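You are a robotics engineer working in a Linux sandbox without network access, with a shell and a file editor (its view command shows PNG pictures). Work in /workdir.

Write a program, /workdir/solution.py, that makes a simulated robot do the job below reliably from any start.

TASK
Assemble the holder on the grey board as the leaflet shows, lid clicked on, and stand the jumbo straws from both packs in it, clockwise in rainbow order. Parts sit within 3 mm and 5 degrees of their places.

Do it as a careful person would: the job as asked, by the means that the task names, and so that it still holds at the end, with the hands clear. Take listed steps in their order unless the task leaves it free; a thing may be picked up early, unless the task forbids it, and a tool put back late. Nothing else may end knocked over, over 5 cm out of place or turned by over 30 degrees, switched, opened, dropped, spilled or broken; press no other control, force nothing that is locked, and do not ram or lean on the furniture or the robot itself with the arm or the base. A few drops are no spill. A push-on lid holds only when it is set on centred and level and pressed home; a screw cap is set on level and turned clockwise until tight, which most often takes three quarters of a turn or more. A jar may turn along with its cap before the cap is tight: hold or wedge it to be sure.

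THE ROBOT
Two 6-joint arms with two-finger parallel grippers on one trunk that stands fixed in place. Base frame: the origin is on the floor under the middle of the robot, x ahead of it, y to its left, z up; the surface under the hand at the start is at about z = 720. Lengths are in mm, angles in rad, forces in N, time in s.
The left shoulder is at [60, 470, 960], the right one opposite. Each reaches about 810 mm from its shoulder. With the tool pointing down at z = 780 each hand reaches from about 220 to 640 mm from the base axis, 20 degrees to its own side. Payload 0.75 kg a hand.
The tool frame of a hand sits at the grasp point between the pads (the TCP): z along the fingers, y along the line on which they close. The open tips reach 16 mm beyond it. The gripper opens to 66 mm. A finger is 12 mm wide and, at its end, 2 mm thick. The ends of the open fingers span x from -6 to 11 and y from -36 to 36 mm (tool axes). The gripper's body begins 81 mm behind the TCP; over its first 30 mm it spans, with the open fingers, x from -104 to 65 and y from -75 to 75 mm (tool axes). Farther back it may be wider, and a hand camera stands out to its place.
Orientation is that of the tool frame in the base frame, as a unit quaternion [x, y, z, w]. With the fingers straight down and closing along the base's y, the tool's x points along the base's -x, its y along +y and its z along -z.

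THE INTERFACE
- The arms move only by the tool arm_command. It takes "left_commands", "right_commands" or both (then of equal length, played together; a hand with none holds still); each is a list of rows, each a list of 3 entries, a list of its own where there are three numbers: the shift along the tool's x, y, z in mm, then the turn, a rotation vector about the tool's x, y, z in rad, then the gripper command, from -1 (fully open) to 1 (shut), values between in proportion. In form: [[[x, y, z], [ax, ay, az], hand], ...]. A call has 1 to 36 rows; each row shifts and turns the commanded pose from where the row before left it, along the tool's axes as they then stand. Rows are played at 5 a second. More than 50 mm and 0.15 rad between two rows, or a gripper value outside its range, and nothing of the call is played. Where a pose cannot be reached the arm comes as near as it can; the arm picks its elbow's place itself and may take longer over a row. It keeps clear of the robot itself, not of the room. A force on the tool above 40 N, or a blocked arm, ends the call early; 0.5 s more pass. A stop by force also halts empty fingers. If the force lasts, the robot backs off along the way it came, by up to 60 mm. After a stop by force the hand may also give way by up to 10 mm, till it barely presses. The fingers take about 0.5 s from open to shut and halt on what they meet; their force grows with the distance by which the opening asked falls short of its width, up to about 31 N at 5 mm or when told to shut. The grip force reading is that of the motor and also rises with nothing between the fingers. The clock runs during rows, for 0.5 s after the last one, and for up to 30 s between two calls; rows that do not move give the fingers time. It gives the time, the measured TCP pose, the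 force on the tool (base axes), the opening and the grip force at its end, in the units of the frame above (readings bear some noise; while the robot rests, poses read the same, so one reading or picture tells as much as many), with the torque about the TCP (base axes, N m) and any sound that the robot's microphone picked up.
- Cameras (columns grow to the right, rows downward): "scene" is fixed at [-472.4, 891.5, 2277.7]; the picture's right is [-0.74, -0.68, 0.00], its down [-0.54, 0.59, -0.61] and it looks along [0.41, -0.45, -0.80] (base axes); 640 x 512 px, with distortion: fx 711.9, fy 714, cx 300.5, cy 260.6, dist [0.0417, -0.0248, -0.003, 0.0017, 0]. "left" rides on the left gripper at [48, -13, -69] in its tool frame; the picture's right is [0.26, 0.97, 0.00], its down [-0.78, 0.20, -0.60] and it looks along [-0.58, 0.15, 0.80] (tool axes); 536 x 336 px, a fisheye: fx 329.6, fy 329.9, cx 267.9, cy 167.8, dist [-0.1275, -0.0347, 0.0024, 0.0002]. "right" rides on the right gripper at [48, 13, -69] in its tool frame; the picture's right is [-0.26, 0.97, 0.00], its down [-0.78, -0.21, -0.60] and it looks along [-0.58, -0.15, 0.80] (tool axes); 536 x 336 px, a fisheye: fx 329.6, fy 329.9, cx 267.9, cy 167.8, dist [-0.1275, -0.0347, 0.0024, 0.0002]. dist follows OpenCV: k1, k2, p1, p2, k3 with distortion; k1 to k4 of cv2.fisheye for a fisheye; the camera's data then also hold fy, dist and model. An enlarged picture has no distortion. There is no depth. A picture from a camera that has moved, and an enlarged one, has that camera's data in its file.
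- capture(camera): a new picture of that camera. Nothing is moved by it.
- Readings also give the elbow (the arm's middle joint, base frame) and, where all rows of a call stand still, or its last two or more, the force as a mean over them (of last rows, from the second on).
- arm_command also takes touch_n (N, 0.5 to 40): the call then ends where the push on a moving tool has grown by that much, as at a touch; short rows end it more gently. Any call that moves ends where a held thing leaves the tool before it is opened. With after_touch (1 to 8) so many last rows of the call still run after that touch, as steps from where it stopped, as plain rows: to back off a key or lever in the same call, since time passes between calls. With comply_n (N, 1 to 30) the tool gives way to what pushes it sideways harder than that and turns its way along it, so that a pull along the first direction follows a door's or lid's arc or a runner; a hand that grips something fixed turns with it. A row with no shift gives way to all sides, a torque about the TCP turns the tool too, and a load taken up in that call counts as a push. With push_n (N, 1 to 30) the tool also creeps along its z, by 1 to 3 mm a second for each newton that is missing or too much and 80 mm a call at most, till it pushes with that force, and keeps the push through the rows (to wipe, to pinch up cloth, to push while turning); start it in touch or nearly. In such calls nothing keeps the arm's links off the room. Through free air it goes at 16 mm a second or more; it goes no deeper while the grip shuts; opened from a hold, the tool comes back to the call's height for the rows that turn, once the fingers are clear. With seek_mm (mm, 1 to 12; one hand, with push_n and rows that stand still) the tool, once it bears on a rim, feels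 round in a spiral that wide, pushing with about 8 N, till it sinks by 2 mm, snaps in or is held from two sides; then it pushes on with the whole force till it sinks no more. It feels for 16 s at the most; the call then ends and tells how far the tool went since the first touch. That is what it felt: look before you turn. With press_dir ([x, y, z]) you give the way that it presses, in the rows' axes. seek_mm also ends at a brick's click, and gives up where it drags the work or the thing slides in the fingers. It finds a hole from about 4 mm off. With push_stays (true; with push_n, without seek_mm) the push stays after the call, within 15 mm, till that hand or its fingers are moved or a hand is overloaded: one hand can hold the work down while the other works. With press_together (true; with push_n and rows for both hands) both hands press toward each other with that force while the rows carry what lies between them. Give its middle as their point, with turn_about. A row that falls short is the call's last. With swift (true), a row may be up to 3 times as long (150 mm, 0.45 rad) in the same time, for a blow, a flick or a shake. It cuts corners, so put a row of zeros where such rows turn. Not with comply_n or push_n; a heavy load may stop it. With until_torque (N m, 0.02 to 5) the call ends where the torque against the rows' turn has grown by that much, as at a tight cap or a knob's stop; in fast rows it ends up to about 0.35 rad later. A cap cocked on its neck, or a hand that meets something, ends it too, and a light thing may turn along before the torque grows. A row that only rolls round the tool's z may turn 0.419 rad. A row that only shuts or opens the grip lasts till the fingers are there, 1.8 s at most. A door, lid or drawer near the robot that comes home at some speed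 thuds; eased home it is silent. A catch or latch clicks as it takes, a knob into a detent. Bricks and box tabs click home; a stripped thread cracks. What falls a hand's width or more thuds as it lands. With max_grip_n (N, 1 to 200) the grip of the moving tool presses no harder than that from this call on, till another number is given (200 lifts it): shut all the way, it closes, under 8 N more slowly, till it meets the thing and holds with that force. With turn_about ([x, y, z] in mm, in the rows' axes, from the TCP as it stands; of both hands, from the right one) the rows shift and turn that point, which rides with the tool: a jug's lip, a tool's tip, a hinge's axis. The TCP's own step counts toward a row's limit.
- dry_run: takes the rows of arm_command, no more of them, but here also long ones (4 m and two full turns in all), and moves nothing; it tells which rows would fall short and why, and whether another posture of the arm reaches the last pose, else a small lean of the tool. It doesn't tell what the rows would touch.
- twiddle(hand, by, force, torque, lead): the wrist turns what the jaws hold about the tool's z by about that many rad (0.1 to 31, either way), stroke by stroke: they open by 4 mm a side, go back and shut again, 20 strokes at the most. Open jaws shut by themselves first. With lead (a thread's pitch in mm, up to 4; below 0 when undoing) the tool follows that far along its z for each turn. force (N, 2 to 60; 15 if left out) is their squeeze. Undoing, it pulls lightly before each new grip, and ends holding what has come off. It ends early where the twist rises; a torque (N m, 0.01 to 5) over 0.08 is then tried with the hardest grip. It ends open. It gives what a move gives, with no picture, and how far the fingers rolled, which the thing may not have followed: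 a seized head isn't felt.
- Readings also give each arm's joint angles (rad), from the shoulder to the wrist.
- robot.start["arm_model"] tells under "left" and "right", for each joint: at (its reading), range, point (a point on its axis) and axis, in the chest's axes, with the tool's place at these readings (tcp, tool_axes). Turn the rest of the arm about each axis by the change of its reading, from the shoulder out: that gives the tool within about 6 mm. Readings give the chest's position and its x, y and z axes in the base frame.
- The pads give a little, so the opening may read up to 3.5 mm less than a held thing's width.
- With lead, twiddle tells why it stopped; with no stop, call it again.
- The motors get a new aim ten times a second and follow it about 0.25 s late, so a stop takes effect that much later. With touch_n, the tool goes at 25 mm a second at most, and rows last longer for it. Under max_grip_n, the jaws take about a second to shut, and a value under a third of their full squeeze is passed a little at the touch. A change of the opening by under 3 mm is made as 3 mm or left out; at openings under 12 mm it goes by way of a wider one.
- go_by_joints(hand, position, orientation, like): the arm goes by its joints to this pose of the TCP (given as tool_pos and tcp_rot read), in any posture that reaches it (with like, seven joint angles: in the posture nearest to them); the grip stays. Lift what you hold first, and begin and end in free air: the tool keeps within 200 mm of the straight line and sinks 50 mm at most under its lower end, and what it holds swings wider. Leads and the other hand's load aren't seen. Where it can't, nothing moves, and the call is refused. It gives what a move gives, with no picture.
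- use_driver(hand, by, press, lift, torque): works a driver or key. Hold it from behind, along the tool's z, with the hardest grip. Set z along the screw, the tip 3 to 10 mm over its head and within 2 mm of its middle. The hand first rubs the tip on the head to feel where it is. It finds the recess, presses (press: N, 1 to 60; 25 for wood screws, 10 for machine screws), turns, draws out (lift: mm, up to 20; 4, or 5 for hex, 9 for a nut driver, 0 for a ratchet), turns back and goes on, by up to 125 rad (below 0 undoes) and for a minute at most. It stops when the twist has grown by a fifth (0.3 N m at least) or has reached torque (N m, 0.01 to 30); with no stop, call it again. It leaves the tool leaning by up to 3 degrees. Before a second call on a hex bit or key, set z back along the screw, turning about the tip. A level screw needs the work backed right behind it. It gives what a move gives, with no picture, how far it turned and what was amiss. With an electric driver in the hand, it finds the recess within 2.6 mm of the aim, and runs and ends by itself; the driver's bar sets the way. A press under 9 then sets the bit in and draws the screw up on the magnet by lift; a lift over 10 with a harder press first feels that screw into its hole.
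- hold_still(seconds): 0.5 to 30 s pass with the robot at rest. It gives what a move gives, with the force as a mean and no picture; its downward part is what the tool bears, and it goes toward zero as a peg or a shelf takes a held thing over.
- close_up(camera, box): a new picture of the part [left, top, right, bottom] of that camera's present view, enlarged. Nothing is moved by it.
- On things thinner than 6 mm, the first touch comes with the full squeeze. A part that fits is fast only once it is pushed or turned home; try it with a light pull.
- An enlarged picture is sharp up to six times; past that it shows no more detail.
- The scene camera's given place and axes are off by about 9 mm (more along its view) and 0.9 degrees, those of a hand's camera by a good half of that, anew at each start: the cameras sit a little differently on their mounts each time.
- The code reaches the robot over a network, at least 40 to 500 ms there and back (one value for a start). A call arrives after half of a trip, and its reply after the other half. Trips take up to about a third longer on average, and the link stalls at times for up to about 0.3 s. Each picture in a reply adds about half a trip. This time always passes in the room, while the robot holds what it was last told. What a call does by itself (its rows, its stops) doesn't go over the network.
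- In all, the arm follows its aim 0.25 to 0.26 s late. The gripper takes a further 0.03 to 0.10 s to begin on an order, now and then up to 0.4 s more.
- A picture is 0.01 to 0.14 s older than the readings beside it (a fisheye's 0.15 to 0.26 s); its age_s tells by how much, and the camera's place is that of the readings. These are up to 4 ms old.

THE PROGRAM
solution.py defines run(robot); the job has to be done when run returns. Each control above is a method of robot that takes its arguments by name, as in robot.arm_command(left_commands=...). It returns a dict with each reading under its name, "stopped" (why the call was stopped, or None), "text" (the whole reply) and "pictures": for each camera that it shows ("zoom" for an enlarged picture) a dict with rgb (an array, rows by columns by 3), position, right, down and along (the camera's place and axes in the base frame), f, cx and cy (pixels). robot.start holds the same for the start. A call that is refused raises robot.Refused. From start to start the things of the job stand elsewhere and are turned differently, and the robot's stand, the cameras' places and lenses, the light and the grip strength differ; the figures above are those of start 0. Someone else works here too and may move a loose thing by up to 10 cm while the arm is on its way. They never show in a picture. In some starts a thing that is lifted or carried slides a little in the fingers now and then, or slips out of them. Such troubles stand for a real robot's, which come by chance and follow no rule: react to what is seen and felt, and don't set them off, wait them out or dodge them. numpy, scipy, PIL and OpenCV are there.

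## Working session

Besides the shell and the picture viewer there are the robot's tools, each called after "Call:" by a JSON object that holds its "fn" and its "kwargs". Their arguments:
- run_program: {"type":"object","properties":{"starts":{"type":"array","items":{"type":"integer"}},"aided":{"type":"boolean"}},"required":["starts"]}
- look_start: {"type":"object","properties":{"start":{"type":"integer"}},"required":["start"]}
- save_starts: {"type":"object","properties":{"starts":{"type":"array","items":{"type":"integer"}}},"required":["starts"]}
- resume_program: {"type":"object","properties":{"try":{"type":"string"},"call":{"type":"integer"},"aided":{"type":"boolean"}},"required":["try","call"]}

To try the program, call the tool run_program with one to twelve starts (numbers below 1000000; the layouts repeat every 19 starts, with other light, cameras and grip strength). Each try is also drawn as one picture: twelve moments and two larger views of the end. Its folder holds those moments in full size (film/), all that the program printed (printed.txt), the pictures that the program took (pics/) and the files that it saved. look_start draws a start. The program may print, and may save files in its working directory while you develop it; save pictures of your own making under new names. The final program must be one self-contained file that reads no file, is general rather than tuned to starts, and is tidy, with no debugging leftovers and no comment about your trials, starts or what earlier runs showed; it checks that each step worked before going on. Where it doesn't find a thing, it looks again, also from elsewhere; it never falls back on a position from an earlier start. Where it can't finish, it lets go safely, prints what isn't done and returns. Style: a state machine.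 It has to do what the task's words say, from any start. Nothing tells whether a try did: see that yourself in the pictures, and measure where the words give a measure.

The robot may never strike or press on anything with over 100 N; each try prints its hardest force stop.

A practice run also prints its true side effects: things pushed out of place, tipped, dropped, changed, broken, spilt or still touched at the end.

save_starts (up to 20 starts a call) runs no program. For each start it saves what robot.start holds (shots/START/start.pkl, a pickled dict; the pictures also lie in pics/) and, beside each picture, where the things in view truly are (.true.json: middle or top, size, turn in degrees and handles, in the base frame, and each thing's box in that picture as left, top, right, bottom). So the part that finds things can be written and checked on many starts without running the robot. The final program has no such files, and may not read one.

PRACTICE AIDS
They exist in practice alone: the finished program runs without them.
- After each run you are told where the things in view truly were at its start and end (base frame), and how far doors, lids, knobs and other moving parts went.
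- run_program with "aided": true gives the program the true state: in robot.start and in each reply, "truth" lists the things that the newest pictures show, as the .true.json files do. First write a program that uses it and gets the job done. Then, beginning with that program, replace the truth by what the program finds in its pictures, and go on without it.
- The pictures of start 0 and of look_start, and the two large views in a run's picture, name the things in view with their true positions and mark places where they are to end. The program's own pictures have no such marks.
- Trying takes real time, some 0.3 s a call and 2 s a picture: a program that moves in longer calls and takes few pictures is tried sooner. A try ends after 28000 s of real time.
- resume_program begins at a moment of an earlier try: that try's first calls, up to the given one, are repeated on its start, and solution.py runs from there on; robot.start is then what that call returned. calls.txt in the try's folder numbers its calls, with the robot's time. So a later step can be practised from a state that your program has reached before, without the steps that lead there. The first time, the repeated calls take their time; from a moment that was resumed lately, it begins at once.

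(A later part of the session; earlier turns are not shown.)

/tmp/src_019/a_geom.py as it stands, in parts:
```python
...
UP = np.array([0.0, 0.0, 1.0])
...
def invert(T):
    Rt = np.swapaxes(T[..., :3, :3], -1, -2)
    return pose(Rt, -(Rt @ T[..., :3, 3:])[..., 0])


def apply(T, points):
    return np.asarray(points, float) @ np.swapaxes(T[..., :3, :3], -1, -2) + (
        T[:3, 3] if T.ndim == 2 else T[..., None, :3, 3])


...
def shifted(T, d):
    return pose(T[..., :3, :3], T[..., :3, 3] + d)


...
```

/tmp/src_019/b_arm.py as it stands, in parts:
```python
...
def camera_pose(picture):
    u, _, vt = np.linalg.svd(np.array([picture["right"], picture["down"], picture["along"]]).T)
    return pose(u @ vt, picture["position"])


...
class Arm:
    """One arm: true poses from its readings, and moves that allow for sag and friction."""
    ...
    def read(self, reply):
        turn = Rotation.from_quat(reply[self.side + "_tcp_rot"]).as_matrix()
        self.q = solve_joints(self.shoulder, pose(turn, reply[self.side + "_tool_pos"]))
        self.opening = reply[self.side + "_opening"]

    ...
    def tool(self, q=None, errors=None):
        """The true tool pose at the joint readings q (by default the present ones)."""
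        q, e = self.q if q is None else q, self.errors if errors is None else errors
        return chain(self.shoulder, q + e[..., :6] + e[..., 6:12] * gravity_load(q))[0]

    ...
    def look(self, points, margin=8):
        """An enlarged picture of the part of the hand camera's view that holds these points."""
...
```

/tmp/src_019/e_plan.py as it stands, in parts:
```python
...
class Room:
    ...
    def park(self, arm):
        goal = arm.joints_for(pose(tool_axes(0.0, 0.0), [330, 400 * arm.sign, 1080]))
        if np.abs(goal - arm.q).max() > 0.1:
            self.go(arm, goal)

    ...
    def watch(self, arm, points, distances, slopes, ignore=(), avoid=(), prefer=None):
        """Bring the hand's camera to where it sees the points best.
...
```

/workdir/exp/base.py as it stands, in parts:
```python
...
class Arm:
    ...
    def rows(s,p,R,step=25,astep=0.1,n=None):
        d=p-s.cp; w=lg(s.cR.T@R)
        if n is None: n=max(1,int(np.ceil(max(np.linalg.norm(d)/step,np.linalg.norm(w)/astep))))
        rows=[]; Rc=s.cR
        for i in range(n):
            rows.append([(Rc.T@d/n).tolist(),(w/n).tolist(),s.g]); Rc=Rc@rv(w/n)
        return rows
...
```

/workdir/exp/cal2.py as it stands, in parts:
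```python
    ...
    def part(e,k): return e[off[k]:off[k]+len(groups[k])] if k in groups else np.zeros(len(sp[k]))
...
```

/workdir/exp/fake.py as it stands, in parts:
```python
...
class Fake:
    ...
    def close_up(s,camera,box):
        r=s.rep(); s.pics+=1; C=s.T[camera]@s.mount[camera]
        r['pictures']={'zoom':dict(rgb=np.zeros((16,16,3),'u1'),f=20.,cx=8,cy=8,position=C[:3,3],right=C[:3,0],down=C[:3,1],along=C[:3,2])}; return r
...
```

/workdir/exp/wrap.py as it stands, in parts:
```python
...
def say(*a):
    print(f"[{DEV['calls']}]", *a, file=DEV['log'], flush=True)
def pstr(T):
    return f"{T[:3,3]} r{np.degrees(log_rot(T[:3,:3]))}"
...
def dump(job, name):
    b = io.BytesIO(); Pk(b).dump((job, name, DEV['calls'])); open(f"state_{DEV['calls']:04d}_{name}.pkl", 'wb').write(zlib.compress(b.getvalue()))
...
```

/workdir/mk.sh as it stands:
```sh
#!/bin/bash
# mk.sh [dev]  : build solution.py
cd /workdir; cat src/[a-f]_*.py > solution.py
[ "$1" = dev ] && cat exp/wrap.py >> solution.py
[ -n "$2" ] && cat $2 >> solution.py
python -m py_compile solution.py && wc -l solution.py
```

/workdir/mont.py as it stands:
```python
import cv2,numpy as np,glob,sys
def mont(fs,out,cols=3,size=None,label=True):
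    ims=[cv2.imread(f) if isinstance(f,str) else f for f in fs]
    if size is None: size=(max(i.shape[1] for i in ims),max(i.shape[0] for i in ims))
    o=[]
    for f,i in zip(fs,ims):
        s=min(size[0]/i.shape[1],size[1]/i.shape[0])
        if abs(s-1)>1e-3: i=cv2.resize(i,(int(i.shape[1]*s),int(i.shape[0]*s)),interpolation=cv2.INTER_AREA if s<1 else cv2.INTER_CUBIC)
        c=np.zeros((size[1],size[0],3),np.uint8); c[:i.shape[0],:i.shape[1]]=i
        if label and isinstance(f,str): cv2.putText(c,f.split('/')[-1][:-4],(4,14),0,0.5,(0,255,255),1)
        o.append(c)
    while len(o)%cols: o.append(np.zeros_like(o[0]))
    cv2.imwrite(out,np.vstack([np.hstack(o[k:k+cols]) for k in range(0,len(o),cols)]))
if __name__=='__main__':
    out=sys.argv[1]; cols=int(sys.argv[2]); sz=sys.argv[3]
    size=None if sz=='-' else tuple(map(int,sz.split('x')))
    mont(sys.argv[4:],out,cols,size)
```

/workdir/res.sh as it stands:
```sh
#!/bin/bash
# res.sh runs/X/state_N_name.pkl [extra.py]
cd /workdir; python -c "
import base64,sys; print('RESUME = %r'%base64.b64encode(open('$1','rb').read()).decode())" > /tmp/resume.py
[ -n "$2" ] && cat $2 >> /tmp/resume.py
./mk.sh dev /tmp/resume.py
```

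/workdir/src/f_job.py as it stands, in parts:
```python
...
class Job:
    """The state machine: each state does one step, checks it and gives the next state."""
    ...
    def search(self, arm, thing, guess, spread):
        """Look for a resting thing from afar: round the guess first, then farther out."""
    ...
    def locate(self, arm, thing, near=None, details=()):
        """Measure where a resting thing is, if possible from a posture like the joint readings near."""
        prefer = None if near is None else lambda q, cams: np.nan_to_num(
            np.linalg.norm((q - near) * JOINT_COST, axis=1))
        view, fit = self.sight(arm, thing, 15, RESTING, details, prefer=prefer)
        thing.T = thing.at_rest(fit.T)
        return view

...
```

```bash
cd /workdir; cat src/c_vision.py; cat exp/ed.py
```

```text
# ------------------------------------------------------------------ vision
# A model gives, for an eye in the thing's own frame, a list of edges (points, tangents,
# channel). The channel's value is higher on the left of the tangent, as the eye sees it.

RAINBOW = ("red", "orange", "yellow", "green", "blue", "purple")
# Hue in degrees, and how far off it a pixel may be.
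HUES = {"red": (1, 17), "orange": (23, 17), "yellow": (52, 22), "green": (143, 28),
        "blue": (216, 28), "purple": (265, 30), "holder": (105, 75), "amber": (40, 35)}


class View:
    """A hand camera's enlarged picture and the pose it was taken from."""

    def __init__(self, arm, picture):
        self.arm, self.f, self.centre = arm, picture["f"], np.array([picture["cx"], picture["cy"]])
        self.q = solve_joints(arm.shoulder, camera_pose(picture) @ invert(arm.mount))
        self.cam = arm.tool(self.q) @ arm.eye()
        rgb = cv2.GaussianBlur(picture["rgb"].astype(np.float32), (0, 0), 1.0)
        self.rgb = rgb / (cv2.GaussianBlur(rgb.mean(2), (0, 0), 10)[..., None] + 15)
        self.free, self.channels = self.past_hands(), {}

    def past_hands(self):
        """The pixels that the camera's own fingers and the other arm leave free."""
        height, width = self.rgb.shape[:2]
        u, v = np.meshgrid(np.linspace(0, width, 90), np.linspace(0, height, 90))
        rays = unit(np.dstack([(np.dstack([u, v]) - self.centre) / self.f, np.ones_like(u)]))
        middles, radii = self.arm.other.balls(self.arm.other.q, loaded=False)
        middles = apply(invert(self.cam), middles)
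        beside = (middles ** 2).sum(1) - np.maximum(rays @ middles.T, 0) ** 2
        blocked = self.arm.behind_fingers(rays) | (beside < (radii + 4) ** 2).any(-1)
        free = cv2.resize((~blocked).astype(np.float32), (width, height)) > 0.9
        return np.pad(free[3:-3, 3:-3], 3).astype(np.float32)

    def channel(self, name):
        """Brightness, or how much there is of any or of one colour; a minus turns it over."""
        if name.startswith("-"):
            return -self.channel(name[1:])
        if name not in self.channels:
            if name == "light":
                self.channels[name] = self.rgb.mean(2)
            elif name == "colour":
                self.channels[name] = np.ptp(self.rgb, axis=2)
            else:
                r, g, b = self.rgb.transpose(2, 0, 1)
                hue, width = np.radians(HUES[name])
                chroma = (r - (g + b) / 2 + 0.866j * (g - b)) * np.exp(-1j * hue)
                off = np.maximum(np.abs(chroma.imag) - 0.4 * np.tan(width) * chroma.real, 0)
                self.channels[name] = np.clip(
                    chroma.real - off / (0.6 * np.tan(width)), 0, None).astype(np.float32)
        return self.channels[name]

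    def pixels(self, X):
        """Pixels of points given in the camera's frame."""
        return X[..., :2] * (self.f / np.maximum(X[..., 2:], 1.0)) + self.centre

    def values(self, image, pixels):
        return cv2.remap(image, pixels.astype(np.float32).reshape(len(pixels), -1, 2), None,
                         cv2.INTER_LINEAR).reshape(pixels.shape[:-1] + image.shape[2:])

    def drops(self, channel, across, millimetre):
        """How steeply a channel falls along rows of pixels that run outward across an edge.

        For the channel "step" any change of colour counts. So it does on a glossy straw's flank,
        which mirrors its neighbours, if the straw's own colour lies a little farther in."""
        rgb = self.values(self.rgb, across)
        step = np.linalg.norm(rgb[:, :-4] - rgb[:, 4:], axis=2)
        if channel == "step":
            return step - 0.05
        profile = self.values(self.channel(channel), across)
        if channel not in RAINBOW:
            return profile[:, :-4] - profile[:, 4:]
        core = self.values(self.channel(channel), across[:, 2:-2] - 3 * millimetre[:, None])
        return step * np.clip((core - profile[:, 4:]) / 0.3, 0, 1)


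def hidden(points, eye, cylinders):
    """Which points the cylinders (pose, radius, length along z) hide from the eye."""
    out = np.zeros(len(points), bool)
    for T, radius, length in cylinders:
        p = apply(invert(T), points)
        d = apply(invert(T), eye) - p
        ends = np.sort((np.array([0.0, length]) - p[:, 2:]) / np.where(d[:, 2:] == 0, 1e-9, d[:, 2:]))
        first, last = np.maximum(ends[:, 0], 0), np.minimum(ends[:, 1], 1)
        s = np.clip(-(p * d)[:, :2].sum(1) / ((d[:, :2] ** 2).sum(1) + 1e-9), first, last)
        out |= (first < last) & (np.linalg.norm((p + s[:, None] * d)[:, :2], axis=1) < radius)
    return out


def circle(radius, z, count, centres=((0, 0),)):
    """Points, outward normals and tangents of circles about the z axis or other centres."""
    out = level(np.arange(count) * 2 * np.pi / count)
    points = np.concatenate([out * radius + [x, y, z] for x, y in centres])
    out = np.tile(out, (len(centres), 1))
    return points, out, np.cross(UP, out)


def ring(radius, count, turn=0.0):
    return radius * level(turn + np.arange(count) * 2 * np.pi / count)[:, :2]


def stroke(a, b, count, channel):
    s = (np.arange(count)[:, None] + 0.5) / count
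    return (1 - s) * a + s * b, np.tile(unit(np.subtract(b, a)), (count, 1)), channel


def loop(points, channel):
    """A closed edge through points that run anticlockwise round where the channel is high."""
    return points, unit(np.roll(points, -1, 0) - np.roll(points, 1, 0)), channel


def placed(model, T, eye):
    """The edges of a model that stands at T in the frame of the eye."""
    return [(apply(T, p), t @ T[:3, :3].T, channel) for p, t, channel in model(apply(invert(T), eye))]


def rim(eye, radius, z, top, count, channel):
    """The arc of a cylinder's top or bottom end that belongs to its silhouette."""
    points, out, along = circle(radius, z, count)
    sight = unit(eye - points)
    keep = (sight * out).sum(1) * (1 if (eye[2] > z) == top else -1) < 0.05
    return points[keep], along[keep] * np.sign(eye[2] - z), channel


def flanks(eye, radius, low, high, count, channel, taper=0.0):
    """The two straight sides of a cylinder's silhouette. taper: the radius's growth along z."""
    span = np.hypot(eye[0], eye[1])
    if span < 1.2 * radius:
        return []
    right, left = level(heading_of(eye) + np.array([1, -1]) * np.arccos(radius / span))
    low, high = ([side * (radius + taper * z) + z * UP for side in (right, left)] for z in (low, high))
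    return [stroke(low[0], high[0], count, channel), stroke(high[1], low[1], count, channel)]


def without(edges, eye, cylinders):
    seen = [~hidden(points, eye, cylinders) for points, _, _ in edges]
    return [(p[keep], t[keep], channel) for (p, t, channel), keep in zip(edges, seen)]


def sweep(view, model, starts, reach, step, gap, across=False):
    """Slide a model from each of some poses, level or across the line of sight.

    Gives the best pose and its score (0 to 1)."""
    steps = np.arange(-(reach // step), reach // step + 1) * step
    shifts = np.stack(grid(steps, steps, [0.0]), -1) @ (view.cam[:3, :3].T if across else np.eye(3))
    shifts = shifts[np.linalg.norm(shifts, axis=1) <= reach + step / 2]
    blur = 0.4 * step * view.f / np.linalg.norm(starts[0][:3, 3] - view.cam[:3, 3])
    images, best = {}, (starts[0], 0.0)
    for T in starts:
        eye, total, seen, count = apply(invert(T), view.cam[:3, 3]), np.zeros(len(shifts)), 0.0, 1
        for points, tangents, channel in model(eye):
            points, tangents = points[::3], tangents[::3]
            if len(points) and channel != "step":
                if channel not in images:
                    images[channel] = cv2.GaussianBlur(view.channel(channel), (0, 0), blur)
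                out = gap * unit(np.cross(tangents, eye - points))
                inner, outer = (view.pixels(apply(invert(view.cam) @ T, points + s * out)
                                            + (shifts @ view.cam[:3, :3])[:, None]) for s in (-1, 1))
                free = view.values(view.free, inner) * view.values(view.free, outer)
                drop = view.values(images[channel], inner) - view.values(images[channel], outer)
                total += (free * np.tanh(drop / 0.2)).sum(1)
                seen, count = seen + free.sum(1), count + len(points)
        score = 2 * total / (seen + count)
        if score.max() > best[1]:
            best = shifted(T, shifts[score.argmax()]), score.max()
    return best


def match_edges(view, model, T, cylinders, reach):
    """Look for each visible edge point within reach mm of where the pose T puts it.

    Gives, for each edge, the offsets found in pixels and their slopes by the pose's twist,
    and the number of points that should have been seen."""
    M, found, expected = invert(view.cam) @ T, [], 0
    for points, tangents, channel in model(invert(M)[:3, 3]):
        X = apply(M, points)
        keep = (X[:, 2] > 20) & ~hidden(apply(T, points), view.cam[:3, 3], cylinders)
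        if keep.any():
            keep &= view.values(view.free, view.pixels(X)) > 0.99
        if not keep.any():
            continue
        points, X, expected = points[keep], X[keep], expected + keep.sum()
        normal = unit(np.cross(X, tangents[keep] @ M[:3, :3].T)[:, :2])
        half = np.ceil(max(reach * view.f / X[:, 2].mean(), 2.0))
        s = np.arange(-half - 1.5, half + 2, 0.5)
        across = view.pixels(X)[:, None] + normal[:, None] * s[:, None]
        drop, s = view.drops(channel, across, normal * view.f / X[:, 2:]), s[2:-2]
        peak = (drop[:, 1:-1] >= drop[:, :-2]) & (drop[:, 1:-1] > drop[:, 2:]) & (drop[:, 1:-1] > 0.035)
        k = 1 + (peak * drop[:, 1:-1] * np.exp(-(s[1:-1] / half) ** 2)).argmax(1)
        a, b, c = (drop[np.arange(len(k)), k + i] for i in (-1, 0, 1))
        offset = s[k] + 0.25 * (c - a) / np.maximum(2 * b - a - c, 1e-6)
        slope = np.c_[normal, -(normal * X[:, :2]).sum(1) / X[:, 2]] * view.f / X[:, 2:] @ M[:3, :3]
        good = peak.any(1)
        found.append((offset[good], np.c_[np.cross(points, slope), slope][good], half))
    return found, expected


class Fit:
    """A model's pose fitted to its edges in some views, starting from a guess.

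    spread: how far the guess may be off, as a twist in the thing's frame. share: the part of
    the visible edge points that were found. weight: the pictures' information on the twist."""

    def __init__(self, views, model, guess, spread, cylinders=(), reach=4.0):
        self.T, prior = guess, np.diag(np.asarray(spread, float) ** -2)
        for scale in (1, 1, 0.7, 0.5, 0.3, 0.2, 0.1, 0.05):
            matches = [match_edges(v, model, self.T, cylinders, reach * scale) for v in views]
            edges = [edge for found, _ in matches for edge in found]
            self.expected, self.count = sum(n for _, n in matches), 0
            self.weight = np.zeros((6, 6))
            if edges:
                self.improve(edges, prior, untwist(invert(guess) @ self.T))
        self.share = self.count / max(self.expected, 1)

    def doubt(self, point):
        """How far off a point of the thing may be, going by the pictures alone."""
        slope = np.c_[np.cross(np.eye(3), point).T, np.eye(3)]
        return np.sqrt(np.linalg.eigvalsh(slope @ np.linalg.solve(self.weight + 1e-3 * np.eye(6), slope.T))[-1])

    def improve(self, edges, prior, gone):
        """One robust step. Each edge may also seem a little wider or narrower than it is."""
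        sizes = [len(offset) for offset, _, _ in edges]
        offset = np.concatenate([edge[0] for edge in edges])
        J = np.c_[np.concatenate([edge[1] for edge in edges]), np.repeat(np.eye(len(edges)), sizes, 0)]
        scale, x = np.repeat([edge[2] for edge in edges], sizes), np.zeros(J.shape[1])
        for shrink in (1.0, 0.6, 0.4, 0.3, 0.3):
            w = 1 / (1 + ((offset - J @ x) / (shrink * scale)) ** 2) ** 2 / (0.3 * scale) ** 2
            H, g = J.T @ (w[:, None] * J), J.T @ (w * offset)
            H[6:, 6:] += np.eye(len(edges)) / 0.6 ** 2
            self.weight = H[:6, :6] - H[:6, 6:] @ np.linalg.solve(H[6:, 6:], H[6:, :6])
            H[:6, :6] += prior
            g[:6] -= prior @ gone
            x = np.linalg.solve(H, g)
        self.T = self.T @ twist(x[:6])
        self.count = int((np.abs(offset - J @ x) < 1.2).sum())


def fuse(views, fits, model, guess, spread, cylinders=()):
    """One Fit to all the views, started from where the fits to the single views agree."""
    weight = sum(fit.weight for fit in fits) + np.diag(np.asarray(spread, float) ** -2)
    pull = sum(fit.weight @ untwist(invert(guess) @ fit.T) for fit in fits)
    return Fit(views, model, guess @ twist(np.linalg.solve(weight, pull)), spread, cylinders, 2.5)
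def sub(f,a,b,n=1):
    s=open(f).read(); assert s.count(a)>=1,(f,a)
    if n==1: assert s.count(a)==1,(f,a,s.count(a))
    open(f,'w').write(s.replace(a,b))
def between(f,a,b,new):
    """replace from the start of a up to (not including) b"""
    s=open(f).read(); assert s.count(a)==1,(f,a,s.count(a)); i=s.index(a); j=s.index(b,i+1); open(f,'w').write(s[:i]+new+s[j:])
A,B,C,D,P,J=['/workdir/src/'+x for x in ('a_geom.py','b_arm.py','c_vision.py','d_things.py','e_plan.py','f_job.py')]; W='/workdir/exp/wrap.py'
```

```bash
cd /workdir; cat > exp/x_draw.py <<'E'
def on_resume(job, name):
    L, R = job.left, job.right
    pack = job.part.pack
    A, O = (L, R) if pack is job.packs[0] else (R, L)
    pts = apply(pack.T, np.array([[-110, -80, 0], [-110, 80, 0], [216, -88, 0], [216, 88, 0], [0, 0, 60]], float))
    sc = job.robot.start['pictures'].get('scene') if 'pictures' in job.robot.start else None
    pic = job.robot.capture(camera='scene')['pictures']['scene']
    X = apply(invert(camera_pose(pic)), pts); u = X[:, :2] / X[:, 2:] * pic['f'] + [pic['cx'], pic['cy']]
    c = (u.min(0) + u.max(0)) / 2; box = [int(c[0] - 80), int(c[1] - 80), int(c[0] + 80), int(c[1] + 80)]
    n = [0]
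    def shot(tag):
        n[0] += 1
        im = job.robot.close_up(camera='scene', box=box)['pictures']['zoom']['rgb']
        cv2.imwrite(f's{n[0]:02d}.png', im[..., ::-1])
        im = job.robot.capture(camera=A.side)['pictures'][A.side]['rgb']
        cv2.imwrite(f'h{n[0]:02d}.png', im[..., ::-1])
        say('shot', n[0], tag, A.tool()[:3, 3])
    ol = Arm.line
    def line(self, T, pace=10.0):
        ol(self, T, pace)
        if self.held and np.linalg.norm(T[:3, 3] - line.last) > 8: shot('line'); line.last = T[:3, 3]
    line.last = np.zeros(3)
    Arm.line = line
    def carry(self):
        for _ in range(2): A.line(shifted(A.tool(), 30 * UP))
        return None
    Job.carry = carry
E
./res.sh runs/019_start9/state_0548_draw_straw.pkl exp/x_draw.py
```

```text
1873 solution.py
```

Call:
{"fn": "resume_program", "kwargs": {"try": "019_start9", "call": 548}}

```text
start 9: the program ran to its end; ended at 1144 s after 38 calls; force stops 0; side effects: sh pack1 tipped; sh green1 is still touched; sh blue1 is still touched; picture: runs/020_start9/film.png
truly, at the start (base frame, mm): straw holder middle [322.0, 0.0, 778.0], turned -92.0 degrees; drain insert middle [317.0, -135.0, 770.0], turned -92.0 degrees; jumbo straw middle [280.0, 360.0, 737.0], turned 100.0 degrees; jumbo straw middle [308.0, 365.0, 737.0], turned 100.0 degrees; jumbo straw middle [336.0, 370.0, 737.0], turned 100.0 degrees; jumbo straw middle [363.0, 375.0, 737.0], turned 100.0 degrees; jumbo straw middle [391.0, 380.0, 737.0], turned 100.0 degrees; jumbo straw middle [418.0, 385.0, 737.0], turned 100.0 degrees; jumbo straw middle [283.0, -400.0, 737.0], turned -70.0 degrees; jumbo straw middle [309.0, -390.0, 737.0], turned -70.0 degrees; jumbo straw middle [336.0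, -380.0, 737.0], turned -70.0 degrees; jumbo straw middle [362.0, -370.0, 737.0], turned -70.0 degrees; jumbo straw middle [388.0, -360.0, 737.0], turned -70.0 degrees; jumbo straw middle [414.0, -351.0, 737.0], turned -70.0 degrees; holder lid middle [327.0, 136.0, 746.0], turned -92.0 degrees; straw holder leaflet middle [525.0, 0.0, 853.0], turned -90.0 degrees
truly, at the end (base frame, mm): straw holder middle [322.0, -1.0, 778.0], turned -92.0 degrees; drain insert middle [323.0, -2.0, 775.0], turned -93.0 degrees; jumbo straw middle [303.0, -32.0, 844.0], turned -109.0 degrees; jumbo straw middle [269.0, 269.0, 778.0], turned -3.0 degrees; jumbo straw middle [358.0, -3.0, 844.0], turned -98.0 degrees; jumbo straw middle [340.0, 269.0, 843.0], turned -75.0 degrees; jumbo straw middle [339.0, -33.0, 844.0], turned -99.0 degrees; jumbo straw middle [354.0, 270.0, 849.0], turned 1.0 degrees; jumbo straw middle [283.0, -400.0, 737.0], turned -77.0 degrees; jumbo straw middle [352.0, -21.0, 844.0], turned 81.0 degrees; jumbo straw middle [336.0, -380.0, 737.0], turned -77.0 degrees; jumbo straw middle [289.0, -18.0, 844.0], turned 100.0 degrees; jumbo straw middle [388.0, -360.0, 737.0], turned -77.0 degrees; jumbo straw middle [320.0, -36.0, 844.0], turned 100.0 degrees; holder lid middle [322.0, -1.0, 844.0], turned -92.0 degrees; straw pack middle [305.0, 288.0, 804.0], turned -91.0 degrees
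Not done: green straw of the left pack, green straw of the right pack, blue straw of the left pack, blue straw of the right pack, purple straw of the left pack, purple straw of the right pack
calls 586 pictures 2 time 899
```

```bash
cd /workdir; grep shot runs/020_start9/log.txt; python mont.py /tmp/m.png 4 380x380 runs/020_start9/s0*.png; python mont.py /tmp/m2.png 3 536x336 runs/020_start9/h0*.png; ls /tmp/m.png /tmp/m2.png
```

```text
[564] shot 1 line [345.4 282.  743.2]
[568] shot 2 line [345.3 253.8 746.8]
[571] shot 3 line [344.6 228.7 745.8]
[574] shot 4 line [342.4 202.2 745.4]
[577] shot 5 line [341.5 177.1 745.2]
[580] shot 6 line [340.3 176.3 793.6]
[583] shot 7 line [340.5 176.4 824.4]
[586] shot 8 line [340.2 176.9 853.9]
/tmp/m.png
/tmp/m2.png
```

View /tmp/m.png

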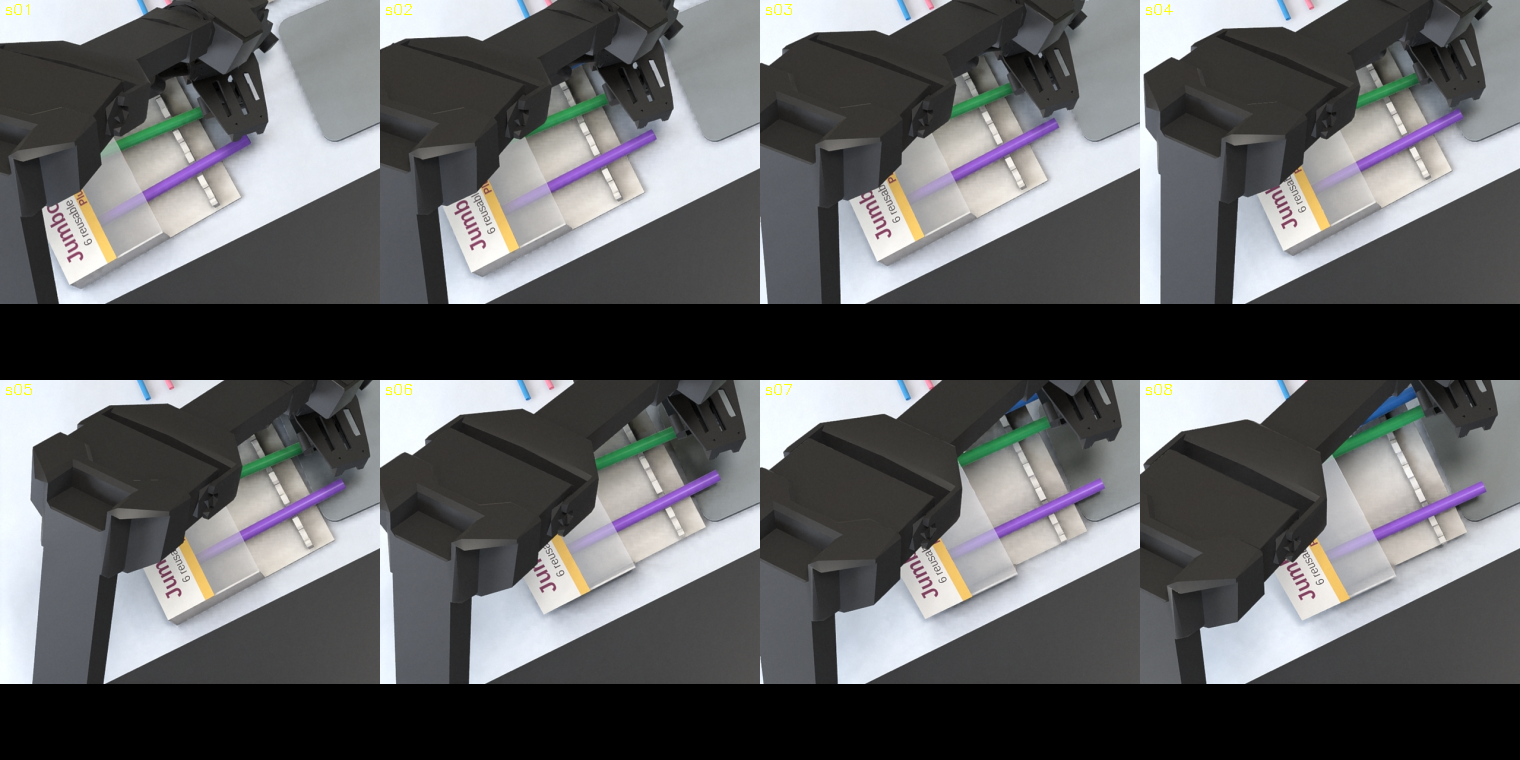

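View /tmp/m2.png

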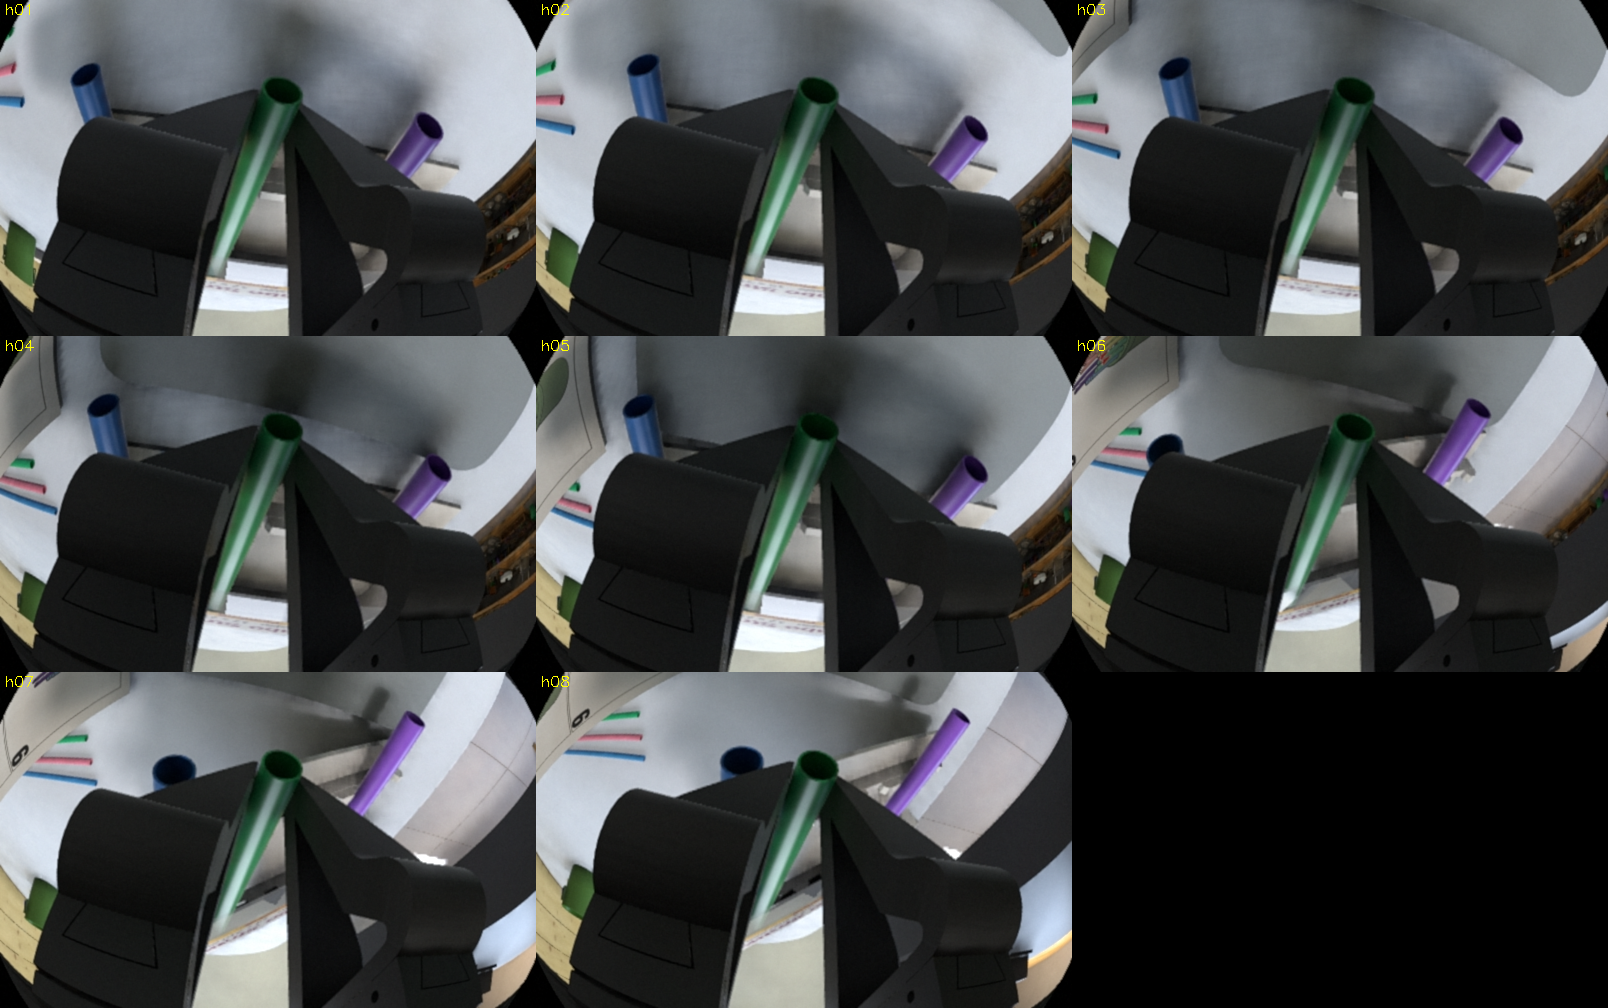

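```bash
cd /workdir; cat > exp/draws.py <<'E'
import re,sys,glob,numpy as np
def nums(s): return np.array([float(x) for x in re.findall(r'-?\d+\.?\d*(?:e[-+]?\d+)?',s)])
for run in sys.argv[1:]:
  for d in sorted(glob.glob(f'/workdir/runs/{run}_start*')):
    L=open(d+'/log.txt').read().split('\n'); rows={'left':[], 'right':[]}
    i=0; cur=None
    for l in L:
        m=re.search(r'== (\w+) (\w+) straw of the (\w+) pack',l)
        if m:
            st,c,s=m.groups()
            if st=='draw_straw': cur=dict(c=c,pack=None,fits=[],act='?'); rows[s].append(cur)
            elif cur is not None and cur['act']=='?' and st in('slide_pack','carry'): cur['act']=st[0]; cur['n']=len(cur['fits'])
            continue
        if cur is None: continue
        if cur['act']=='?' and re.search(r' pack: ok',l): cur['pack']=nums(l.split('off')[1])
        if cur['act']=='?' and 'straw_in_pack' in l: cur['fits'].append(nums(l.split('off')[1]))
    for s in rows:
        out=[]
        for a,b in zip(rows[s],rows[s][1:]+[None]):
            if not a['fits']: continue
            f=a['fits'][0]
            mv='' if b is None or b['pack'] is None else f"{b['pack'][3]:.0f},{b['pack'][4]:.0f},{b['pack'][2]:.0f}°"
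            out.append(f"{a['c'][:2]}{'*' if a['act']=='s' else ''}({f[0]:+.1f})>{mv}")
        print(d[-11:],s[0],' '.join(out)[:200])
E
python exp/draws.py 019 018
```

```text
019_start10 l re(-0.0)>0,-0,-0° or*(+0.0)>-2,6,-4° or(-0.1)>-0,0,0° ye(+0.1)>0,0,-0° gr(-0.1)>0,-0,0° bl(+0.0)>0,-2,0° pu(+3.4)>
019_start10 r re(+0.0)>0,0,-0° or*(-0.1)>-2,-5,2° or(+0.1)>0,0,-0° ye(+0.0)>-1,-0,-0° gr*(+0.2)>4,6,-3° gr(-0.1)>-2,-2,1° bl(+0.7)>1,1,-0° pu(-0.1)>
019_start11 l re(+0.1)>-0,-0,0° or*(+0.1)>-1,-2,4° or(+0.0)>0,-0,0° ye(-0.0)>-0,-0,0° gr(-4.8)>-1,-3,0° bl(+12.9)>1,2,0° bl(+10.1)>-0,-0,0° bl(+9.8)>-1,1,-0° bl(+13.0)>2,0,-0° bl(+8.1)>0,-0,0° bl(+12.8)>1,-1,-0° bl
019_start11 r re(-0.1)>-0,-0,-0° or*(-0.0)>-2,-2,0° or(-0.0)>0,0,-0° ye(+0.4)>1,1,-0° gr(-0.1)>
019_start12 l re(+0.1)>-0,0,-0° or*(+0.2)>1,-2,3° or(+0.2)>-0,-0,0° ye(-0.8)>0,-0,0° gr(+0.1)>-2,0,-0° bl(+0.0)>2,3,-1° pu(+0.1)>
019_start12 r re(-0.0)>-0,-1,0° or*(-0.2)>9,2,-4° or(+0.3)>-1,0,-0° ye(+0.1)>-0,-1,1° gr(+3.7)>-0,-0,-1° bl(-0.2)>0,-1,0° pu*(+0.2)>0,1,-0° pu(-0.0)>
019_start13 l 
019_start13 r 
019_start16 l re(+0.0)>-1,0,-0° or*(+0.1)>-4,-6,6° or(-1.4)>-3,2,-1° ye(+0.2)>0,0,0° gr(-5.4)>
019_start16 r re(-0.2)>-0,0,-0° or*(-0.0)>-2,3,-4° or(-0.0)>1,-2,1° ye(+3.3)>1,0,-0° gr(-0.7)>
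019_start17 l re(-0.0)>-0,0,-0° or*(+0.1)>-3,-2,2° or(+0.0)>0,0,0° ye(-0.0)>0,0,-0° gr(-0.5)>1,1,-0° bl(-0.2)>
019_start17 r re(+0.2)>0,-0,0° or*(+0.0)>-1,2,-4° or(+0.0)>-0,-0,0° ye(+0.2)>-0,0,-0° gr(-0.1)>0,-0,0° bl(+4.4)>
/019_start2 l re(+0.0)>0,-1,-0° or(+0.1)>-0,0,-0° ye(+0.1)>0,-0,-0° gr(+0.1)>-0,-0,0° bl(+0.0)>-0,0,-0° pu(-0.1)>
/019_start2 r re(-0.0)>-4,3,-1° or(+0.0)>-0,0,-0° ye(+0.0)>0,-1,0° gr(+0.2)>1,-1,0° bl(-0.0)>-0,0,-0° pu(-0.0)>
/019_start4 l re(+0.2)>-2,-0,-0° re(+0.1)>-0,0,0° or*(-0.0)>1,-1,1° or(+0.0)>-0,-2,0° ye(+1.0)>0,1,-0° gr(+0.5)>-0,0,-0° bl(+0.0)>
/019_start4 r re(+0.1)>-0,0,-0° or*(+0.1)>-0,6,-4° or(+0.1)>0,-0,0° ye(-0.1)>-0,0,-0° gr(+0.3)>-0,-0,0° bl(+5.1)>
/019_start5 l re(+0.1)>-0,-0,0° or(+0.0)>0,1,0° ye(+0.1)>-0,0,-0° gr(+0.1)>1,-2,0° bl(+0.1)>-1,1,0° pu(-0.1)>
/019_start5 r re(+0.0)>-0,0,-0° or*(-0.1)>-3,2,-4° or(-0.2)>1,-4,1° ye(+4.2)>1,1,0° gr(-1.5)>-1,-0,0° bl(+0.1)>-1,-1,0° pu(+0.5)>
/019_start6 l re(+0.1)>-0,-0,-0° or*(+0.2)>-0,-2,2° or(+0.2)>-0,-1,0° ye(+0.3)>1,0,0° gr(-1.2)>0,-0,0° gr(-1.3)>-0,1,-0° bl(+0.1)>1,-2,1° pu(+0.3)>
/019_start6 r re*(-0.1)>3,5,-5° re(+4.6)>-1,1,-0° or(+0.2)>-1,-0,0° ye(-0.4)>0,-0,0° gr(+0.6)>1,0,-0° bl(+0.0)>-0,-0,-0° pu*(+0.1)>-1,3,-2° pu(+0.2)>
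/019_start8 l re(+0.0)>-0,-0,0° or(-0.1)>0,0,-0° ye(+0.0)>-0,-0,0° gr(-0.1)>-0,0,0° bl(-0.0)>
/019_start8 r re(-0.1)>-0,0,-0° or*(-0.0)>6,2,-4° or(+0.3)>-0,0,-0° ye(-0.1)>-0,-1,-0° gr(+5.0)>-153,-66,-0°
/019_start9 l re(+0.1)>0,-0,-0° or*(+0.1)>-1,-6,6° or(-1.7)>0,1,-0° ye(+0.1)>0,-1,0° gr(-5.4)>2,0,-0° bl(-0.0)>1,-1,0° bl(-0.1)>-0,-0,-0° bl(+0.1)>1,-1,0° bl(-0.0)>-0,-0,-0° bl(+0.0)>0,-1,0° bl(-0.0)>-3,-1,-0° bl(-
/019_start9 r re(-0.1)>-0,1,-0° or(-0.0)>0,-1,0° ye(-0.0)>-0,-0,0° gr*(+0.1)>3,-11,11° gr(-0.3)>
/018_start0 l re(+0.0)>0,0,-0° or*(-0.0)>-0,-9,5° or(-0.0)>0,0,-0° ye(+0.2)>1,-0,0° gr(-1.2)>0,0,0° bl*(-0.1)>-3,-4,2° bl(+0.3)>
/018_start0 r re*(-0.1)>-5,6,-6° re(-0.3)>0,-0,0° or*(+0.6)>-0,5,-1° or(-0.2)>0,-1,0° ye(+0.3)>1,-1,0° gr(-1.6)>
/018_start1 l re(+0.2)>0,0,-0° or(-0.0)>-0,0,-0° ye(-0.1)>0,0,-0° gr(+0.1)>-0,0,-0° bl(-0.0)>-0,0,0° pu(+0.1)>
/018_start1 r re*(+0.1)>2,9,-3° re(-0.1)>0,-2,0° or*(-0.0)>-2,8,-2° or*(+0.1)>-2,5,-2° or(-0.4)>1,1,-0° ye(+0.3)>-1,1,-0° gr(-0.9)>1,0,0° bl(+0.1)>-0,0,-0° pu*(+0.1)>-3,4,-2° pu*(+0.3)>-1,3,-2° pu(-0.3)>
/018_start3 l re(+0.3)>-0,-0,0° or*(+0.0)>0,-10,6° or(+0.1)>-0,0,-0° ye(+0.2)>-0,0,-0° gr(-0.7)>0,-0,0° bl*(+0.1)>3,-6,4° bl*(-0.1)>2,-5,4° bl*(+0.1)>2,-4,4° bl(+0.1)>1,1,-0° pu(+0.4)>
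/018_start3 r re*(-0.0)>1,9,-6° re(+5.1)>1,-1,0° or*(-0.0)>1,7,-5° or*(-0.1)>2,-1,-3° or(-0.2)>1,-2,1° ye(+0.2)>-0,1,-0° gr(-0.1)>-1,4,-1° bl(+1.5)>0,0,-0° pu(+0.1)>
/018_start7 l re(+0.1)>1,2,-0° or(+0.1)>-0,-0,0° ye(-0.2)>1,-0,-0° gr(-0.1)>
/018_start7 r re(-0.3)>0,-0,0° or(-0.0)>-0,-0,0° ye(-0.1)>0,0,-0° gr(-0.9)>-0,0,0° gr(-0.7)>0,0,-0° gr(-0.6)>-0,-0,-0° gr(-0.8)>0,-0,-0° gr(-0.8)>0,0,0° gr(-0.9)>-0,-0,-0° gr(-0.8)>0,0,0° gr(-0.7)>-0,0,0° gr(-0.8)>
```

```bash
cd /workdir; cat > exp/x_pk.py <<'E'
def on_resume(job, name):
    def stop(self):
        pack = job.packs[0]; A = job.left
        job.room.park(job.right)
        job.locate(A, pack); say(pstr(pack.T), pack.slots)
        views = []
        for k, (pts, d, sl) in enumerate([
            ([[50, -84, 0], [50, 84, 0]], (170, 200), (20, 25)),
            ([[50, -84, 0], [50, 84, 0]], (170, 200), (45,)),
            ([[50, -84, 0], [50, 84, 0]], (200, 230), (88,)),
            ([[115, -84, 0], [115, 84, 0]], (200, 230, 280), (18, 22)),
            ([[0, 84, 0], [216, 84, 0]], (230, 280), (20, 25))]):
            pts = apply(pack.T, np.array(pts, float))
            want = pack.T[:3, 0] if k < 4 else -pack.T[:3, 1]
            try: job.room.watch(A, pts, d, sl, [pack], prefer=lambda q, cams: -8 * cams[:, :3, 2] @ want)
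            except Setback: continue
            v = A.look(pts, 25); cv2.imwrite(f'p{k}.png', v.picture['rgb'][..., ::-1])
            views.append((k, v.f, v.centre, invert(pack.T) @ v.cam))
        pickle.dump(views, open('pk.pkl', 'wb'))
    Job.draw_straw = stop
E
ls runs/019_start2/state_*draw_straw.pkl | tail -4; ./res.sh $(ls runs/019_start2/state_*draw_straw.pkl | tail -4 | head -1) exp/x_pk.py
```

```text
runs/019_start2/state_0601_draw_straw.pkl
runs/019_start2/state_0649_draw_straw.pkl
runs/019_start2/state_0696_draw_straw.pkl
runs/019_start2/state_0741_draw_straw.pkl
1866 solution.py
```

```bash
cd /workdir; grep "== draw_straw" runs/019_start2/log.txt | head -6
```

```text
[202] == draw_straw red straw of the left pack t=414
[250] == draw_straw red straw of the right pack t=509
[305] == draw_straw orange straw of the left pack t=629
[358] == draw_straw orange straw of the right pack t=738
[412] == draw_straw yellow straw of the left pack t=848
[456] == draw_straw yellow straw of the right pack t=942
```

```bash
cd /workdir; ./res.sh runs/019_start2/state_0305_draw_straw.pkl exp/x_pk.py
```

```text
1866 solution.py
```

Call:
{"fn": "resume_program", "kwargs": {"try": "019_start2", "call": 305}}

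```text
start 2: the program ran to its end; ended at 614 s after 20 calls; force stops 0; side effects: none; picture: runs/021_start2/film.png
truly, at the start (base frame, mm): straw holder middle [479.0, 69.0, 778.0], turned -91.0 degrees; drain insert middle [477.0, -66.0, 770.0], turned -91.0 degrees; jumbo straw middle [431.0, 421.0, 737.0], turned 79.0 degrees; jumbo straw middle [459.0, 416.0, 737.0], turned 79.0 degrees; jumbo straw middle [486.0, 411.0, 737.0], turned 79.0 degrees; jumbo straw middle [514.0, 405.0, 737.0], turned 79.0 degrees; jumbo straw middle [541.0, 400.0, 737.0], turned 79.0 degrees; jumbo straw middle [569.0, 395.0, 737.0], turned 79.0 degrees; jumbo straw middle [395.0, -322.0, 737.0], turned -86.0 degrees; jumbo straw middle [423.0, -320.0, 737.0], turned -86.0 degrees; jumbo straw middle [451.0, -318.0, 737.0], turned -86.0 degrees; jumbo straw middle [479.0, -316.0, 737.0], turned -86.0 degrees; jumbo straw middle [507.0, -314.0, 737.0], turned -86.0 degrees; jumbo straw middle [535.0, -313.0, 737.0], turned -86.0 degrees; holder lid middle [480.0, 206.0, 746.0], turned -91.0 degrees; parts board middle [479.0, 69.0, 723.0], turned -91.0 degrees
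truly, at the end (base frame, mm): straw holder middle [478.0, 69.0, 778.0], turned -91.0 degrees; drain insert middle [478.0, 68.0, 775.0], turned -89.0 degrees; jumbo straw middle [431.0, 421.0, 737.0], turned 94.0 degrees; jumbo straw middle [459.0, 416.0, 737.0], turned -124.0 degrees; jumbo straw middle [514.0, 69.0, 844.0], turned -110.0 degrees; jumbo straw middle [514.0, 405.0, 737.0], turned 94.0 degrees; jumbo straw middle [542.0, 400.0, 737.0], turned 94.0 degrees; jumbo straw middle [569.0, 395.0, 737.0], turned 94.0 degrees; jumbo straw middle [396.0, -316.0, 737.0], turned -109.0 degrees; jumbo straw middle [509.0, 50.0, 844.0], turned 10.0 degrees; jumbo straw middle [452.0, -314.0, 737.0], turned -109.0 degrees; jumbo straw middle [480.0, -313.0, 737.0], turned -110.0 degrees; jumbo straw middle [508.0, -312.0, 737.0], turned -110.0 degrees; jumbo straw middle [536.0, -311.0, 737.0], turned -110.0 degrees; holder lid middle [478.0, 69.0, 844.0], turned -91.0 degrees; straw pack middle [504.0, 427.0, 735.0], turned -101.0 degrees
Not done: orange straw of the left pack, orange straw of the right pack, yellow straw of the left pack, yellow straw of the right pack, green straw of the left pack, green straw of the right pack, blue straw of the left pack, blue straw of the right pack, purple straw of the left pack, purple straw of the right pack
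calls 325 pictures 6 time 467
```

```bash
cd /workdir; ls runs/021_start2/p*.png; python mont.py /tmp/m.png 3 600x600 runs/021_start2/p?.png
```

```text
runs/021_start2/p0.png
runs/021_start2/p1.png
runs/021_start2/p2.png
runs/021_start2/p3.png
runs/021_start2/p4.png
```

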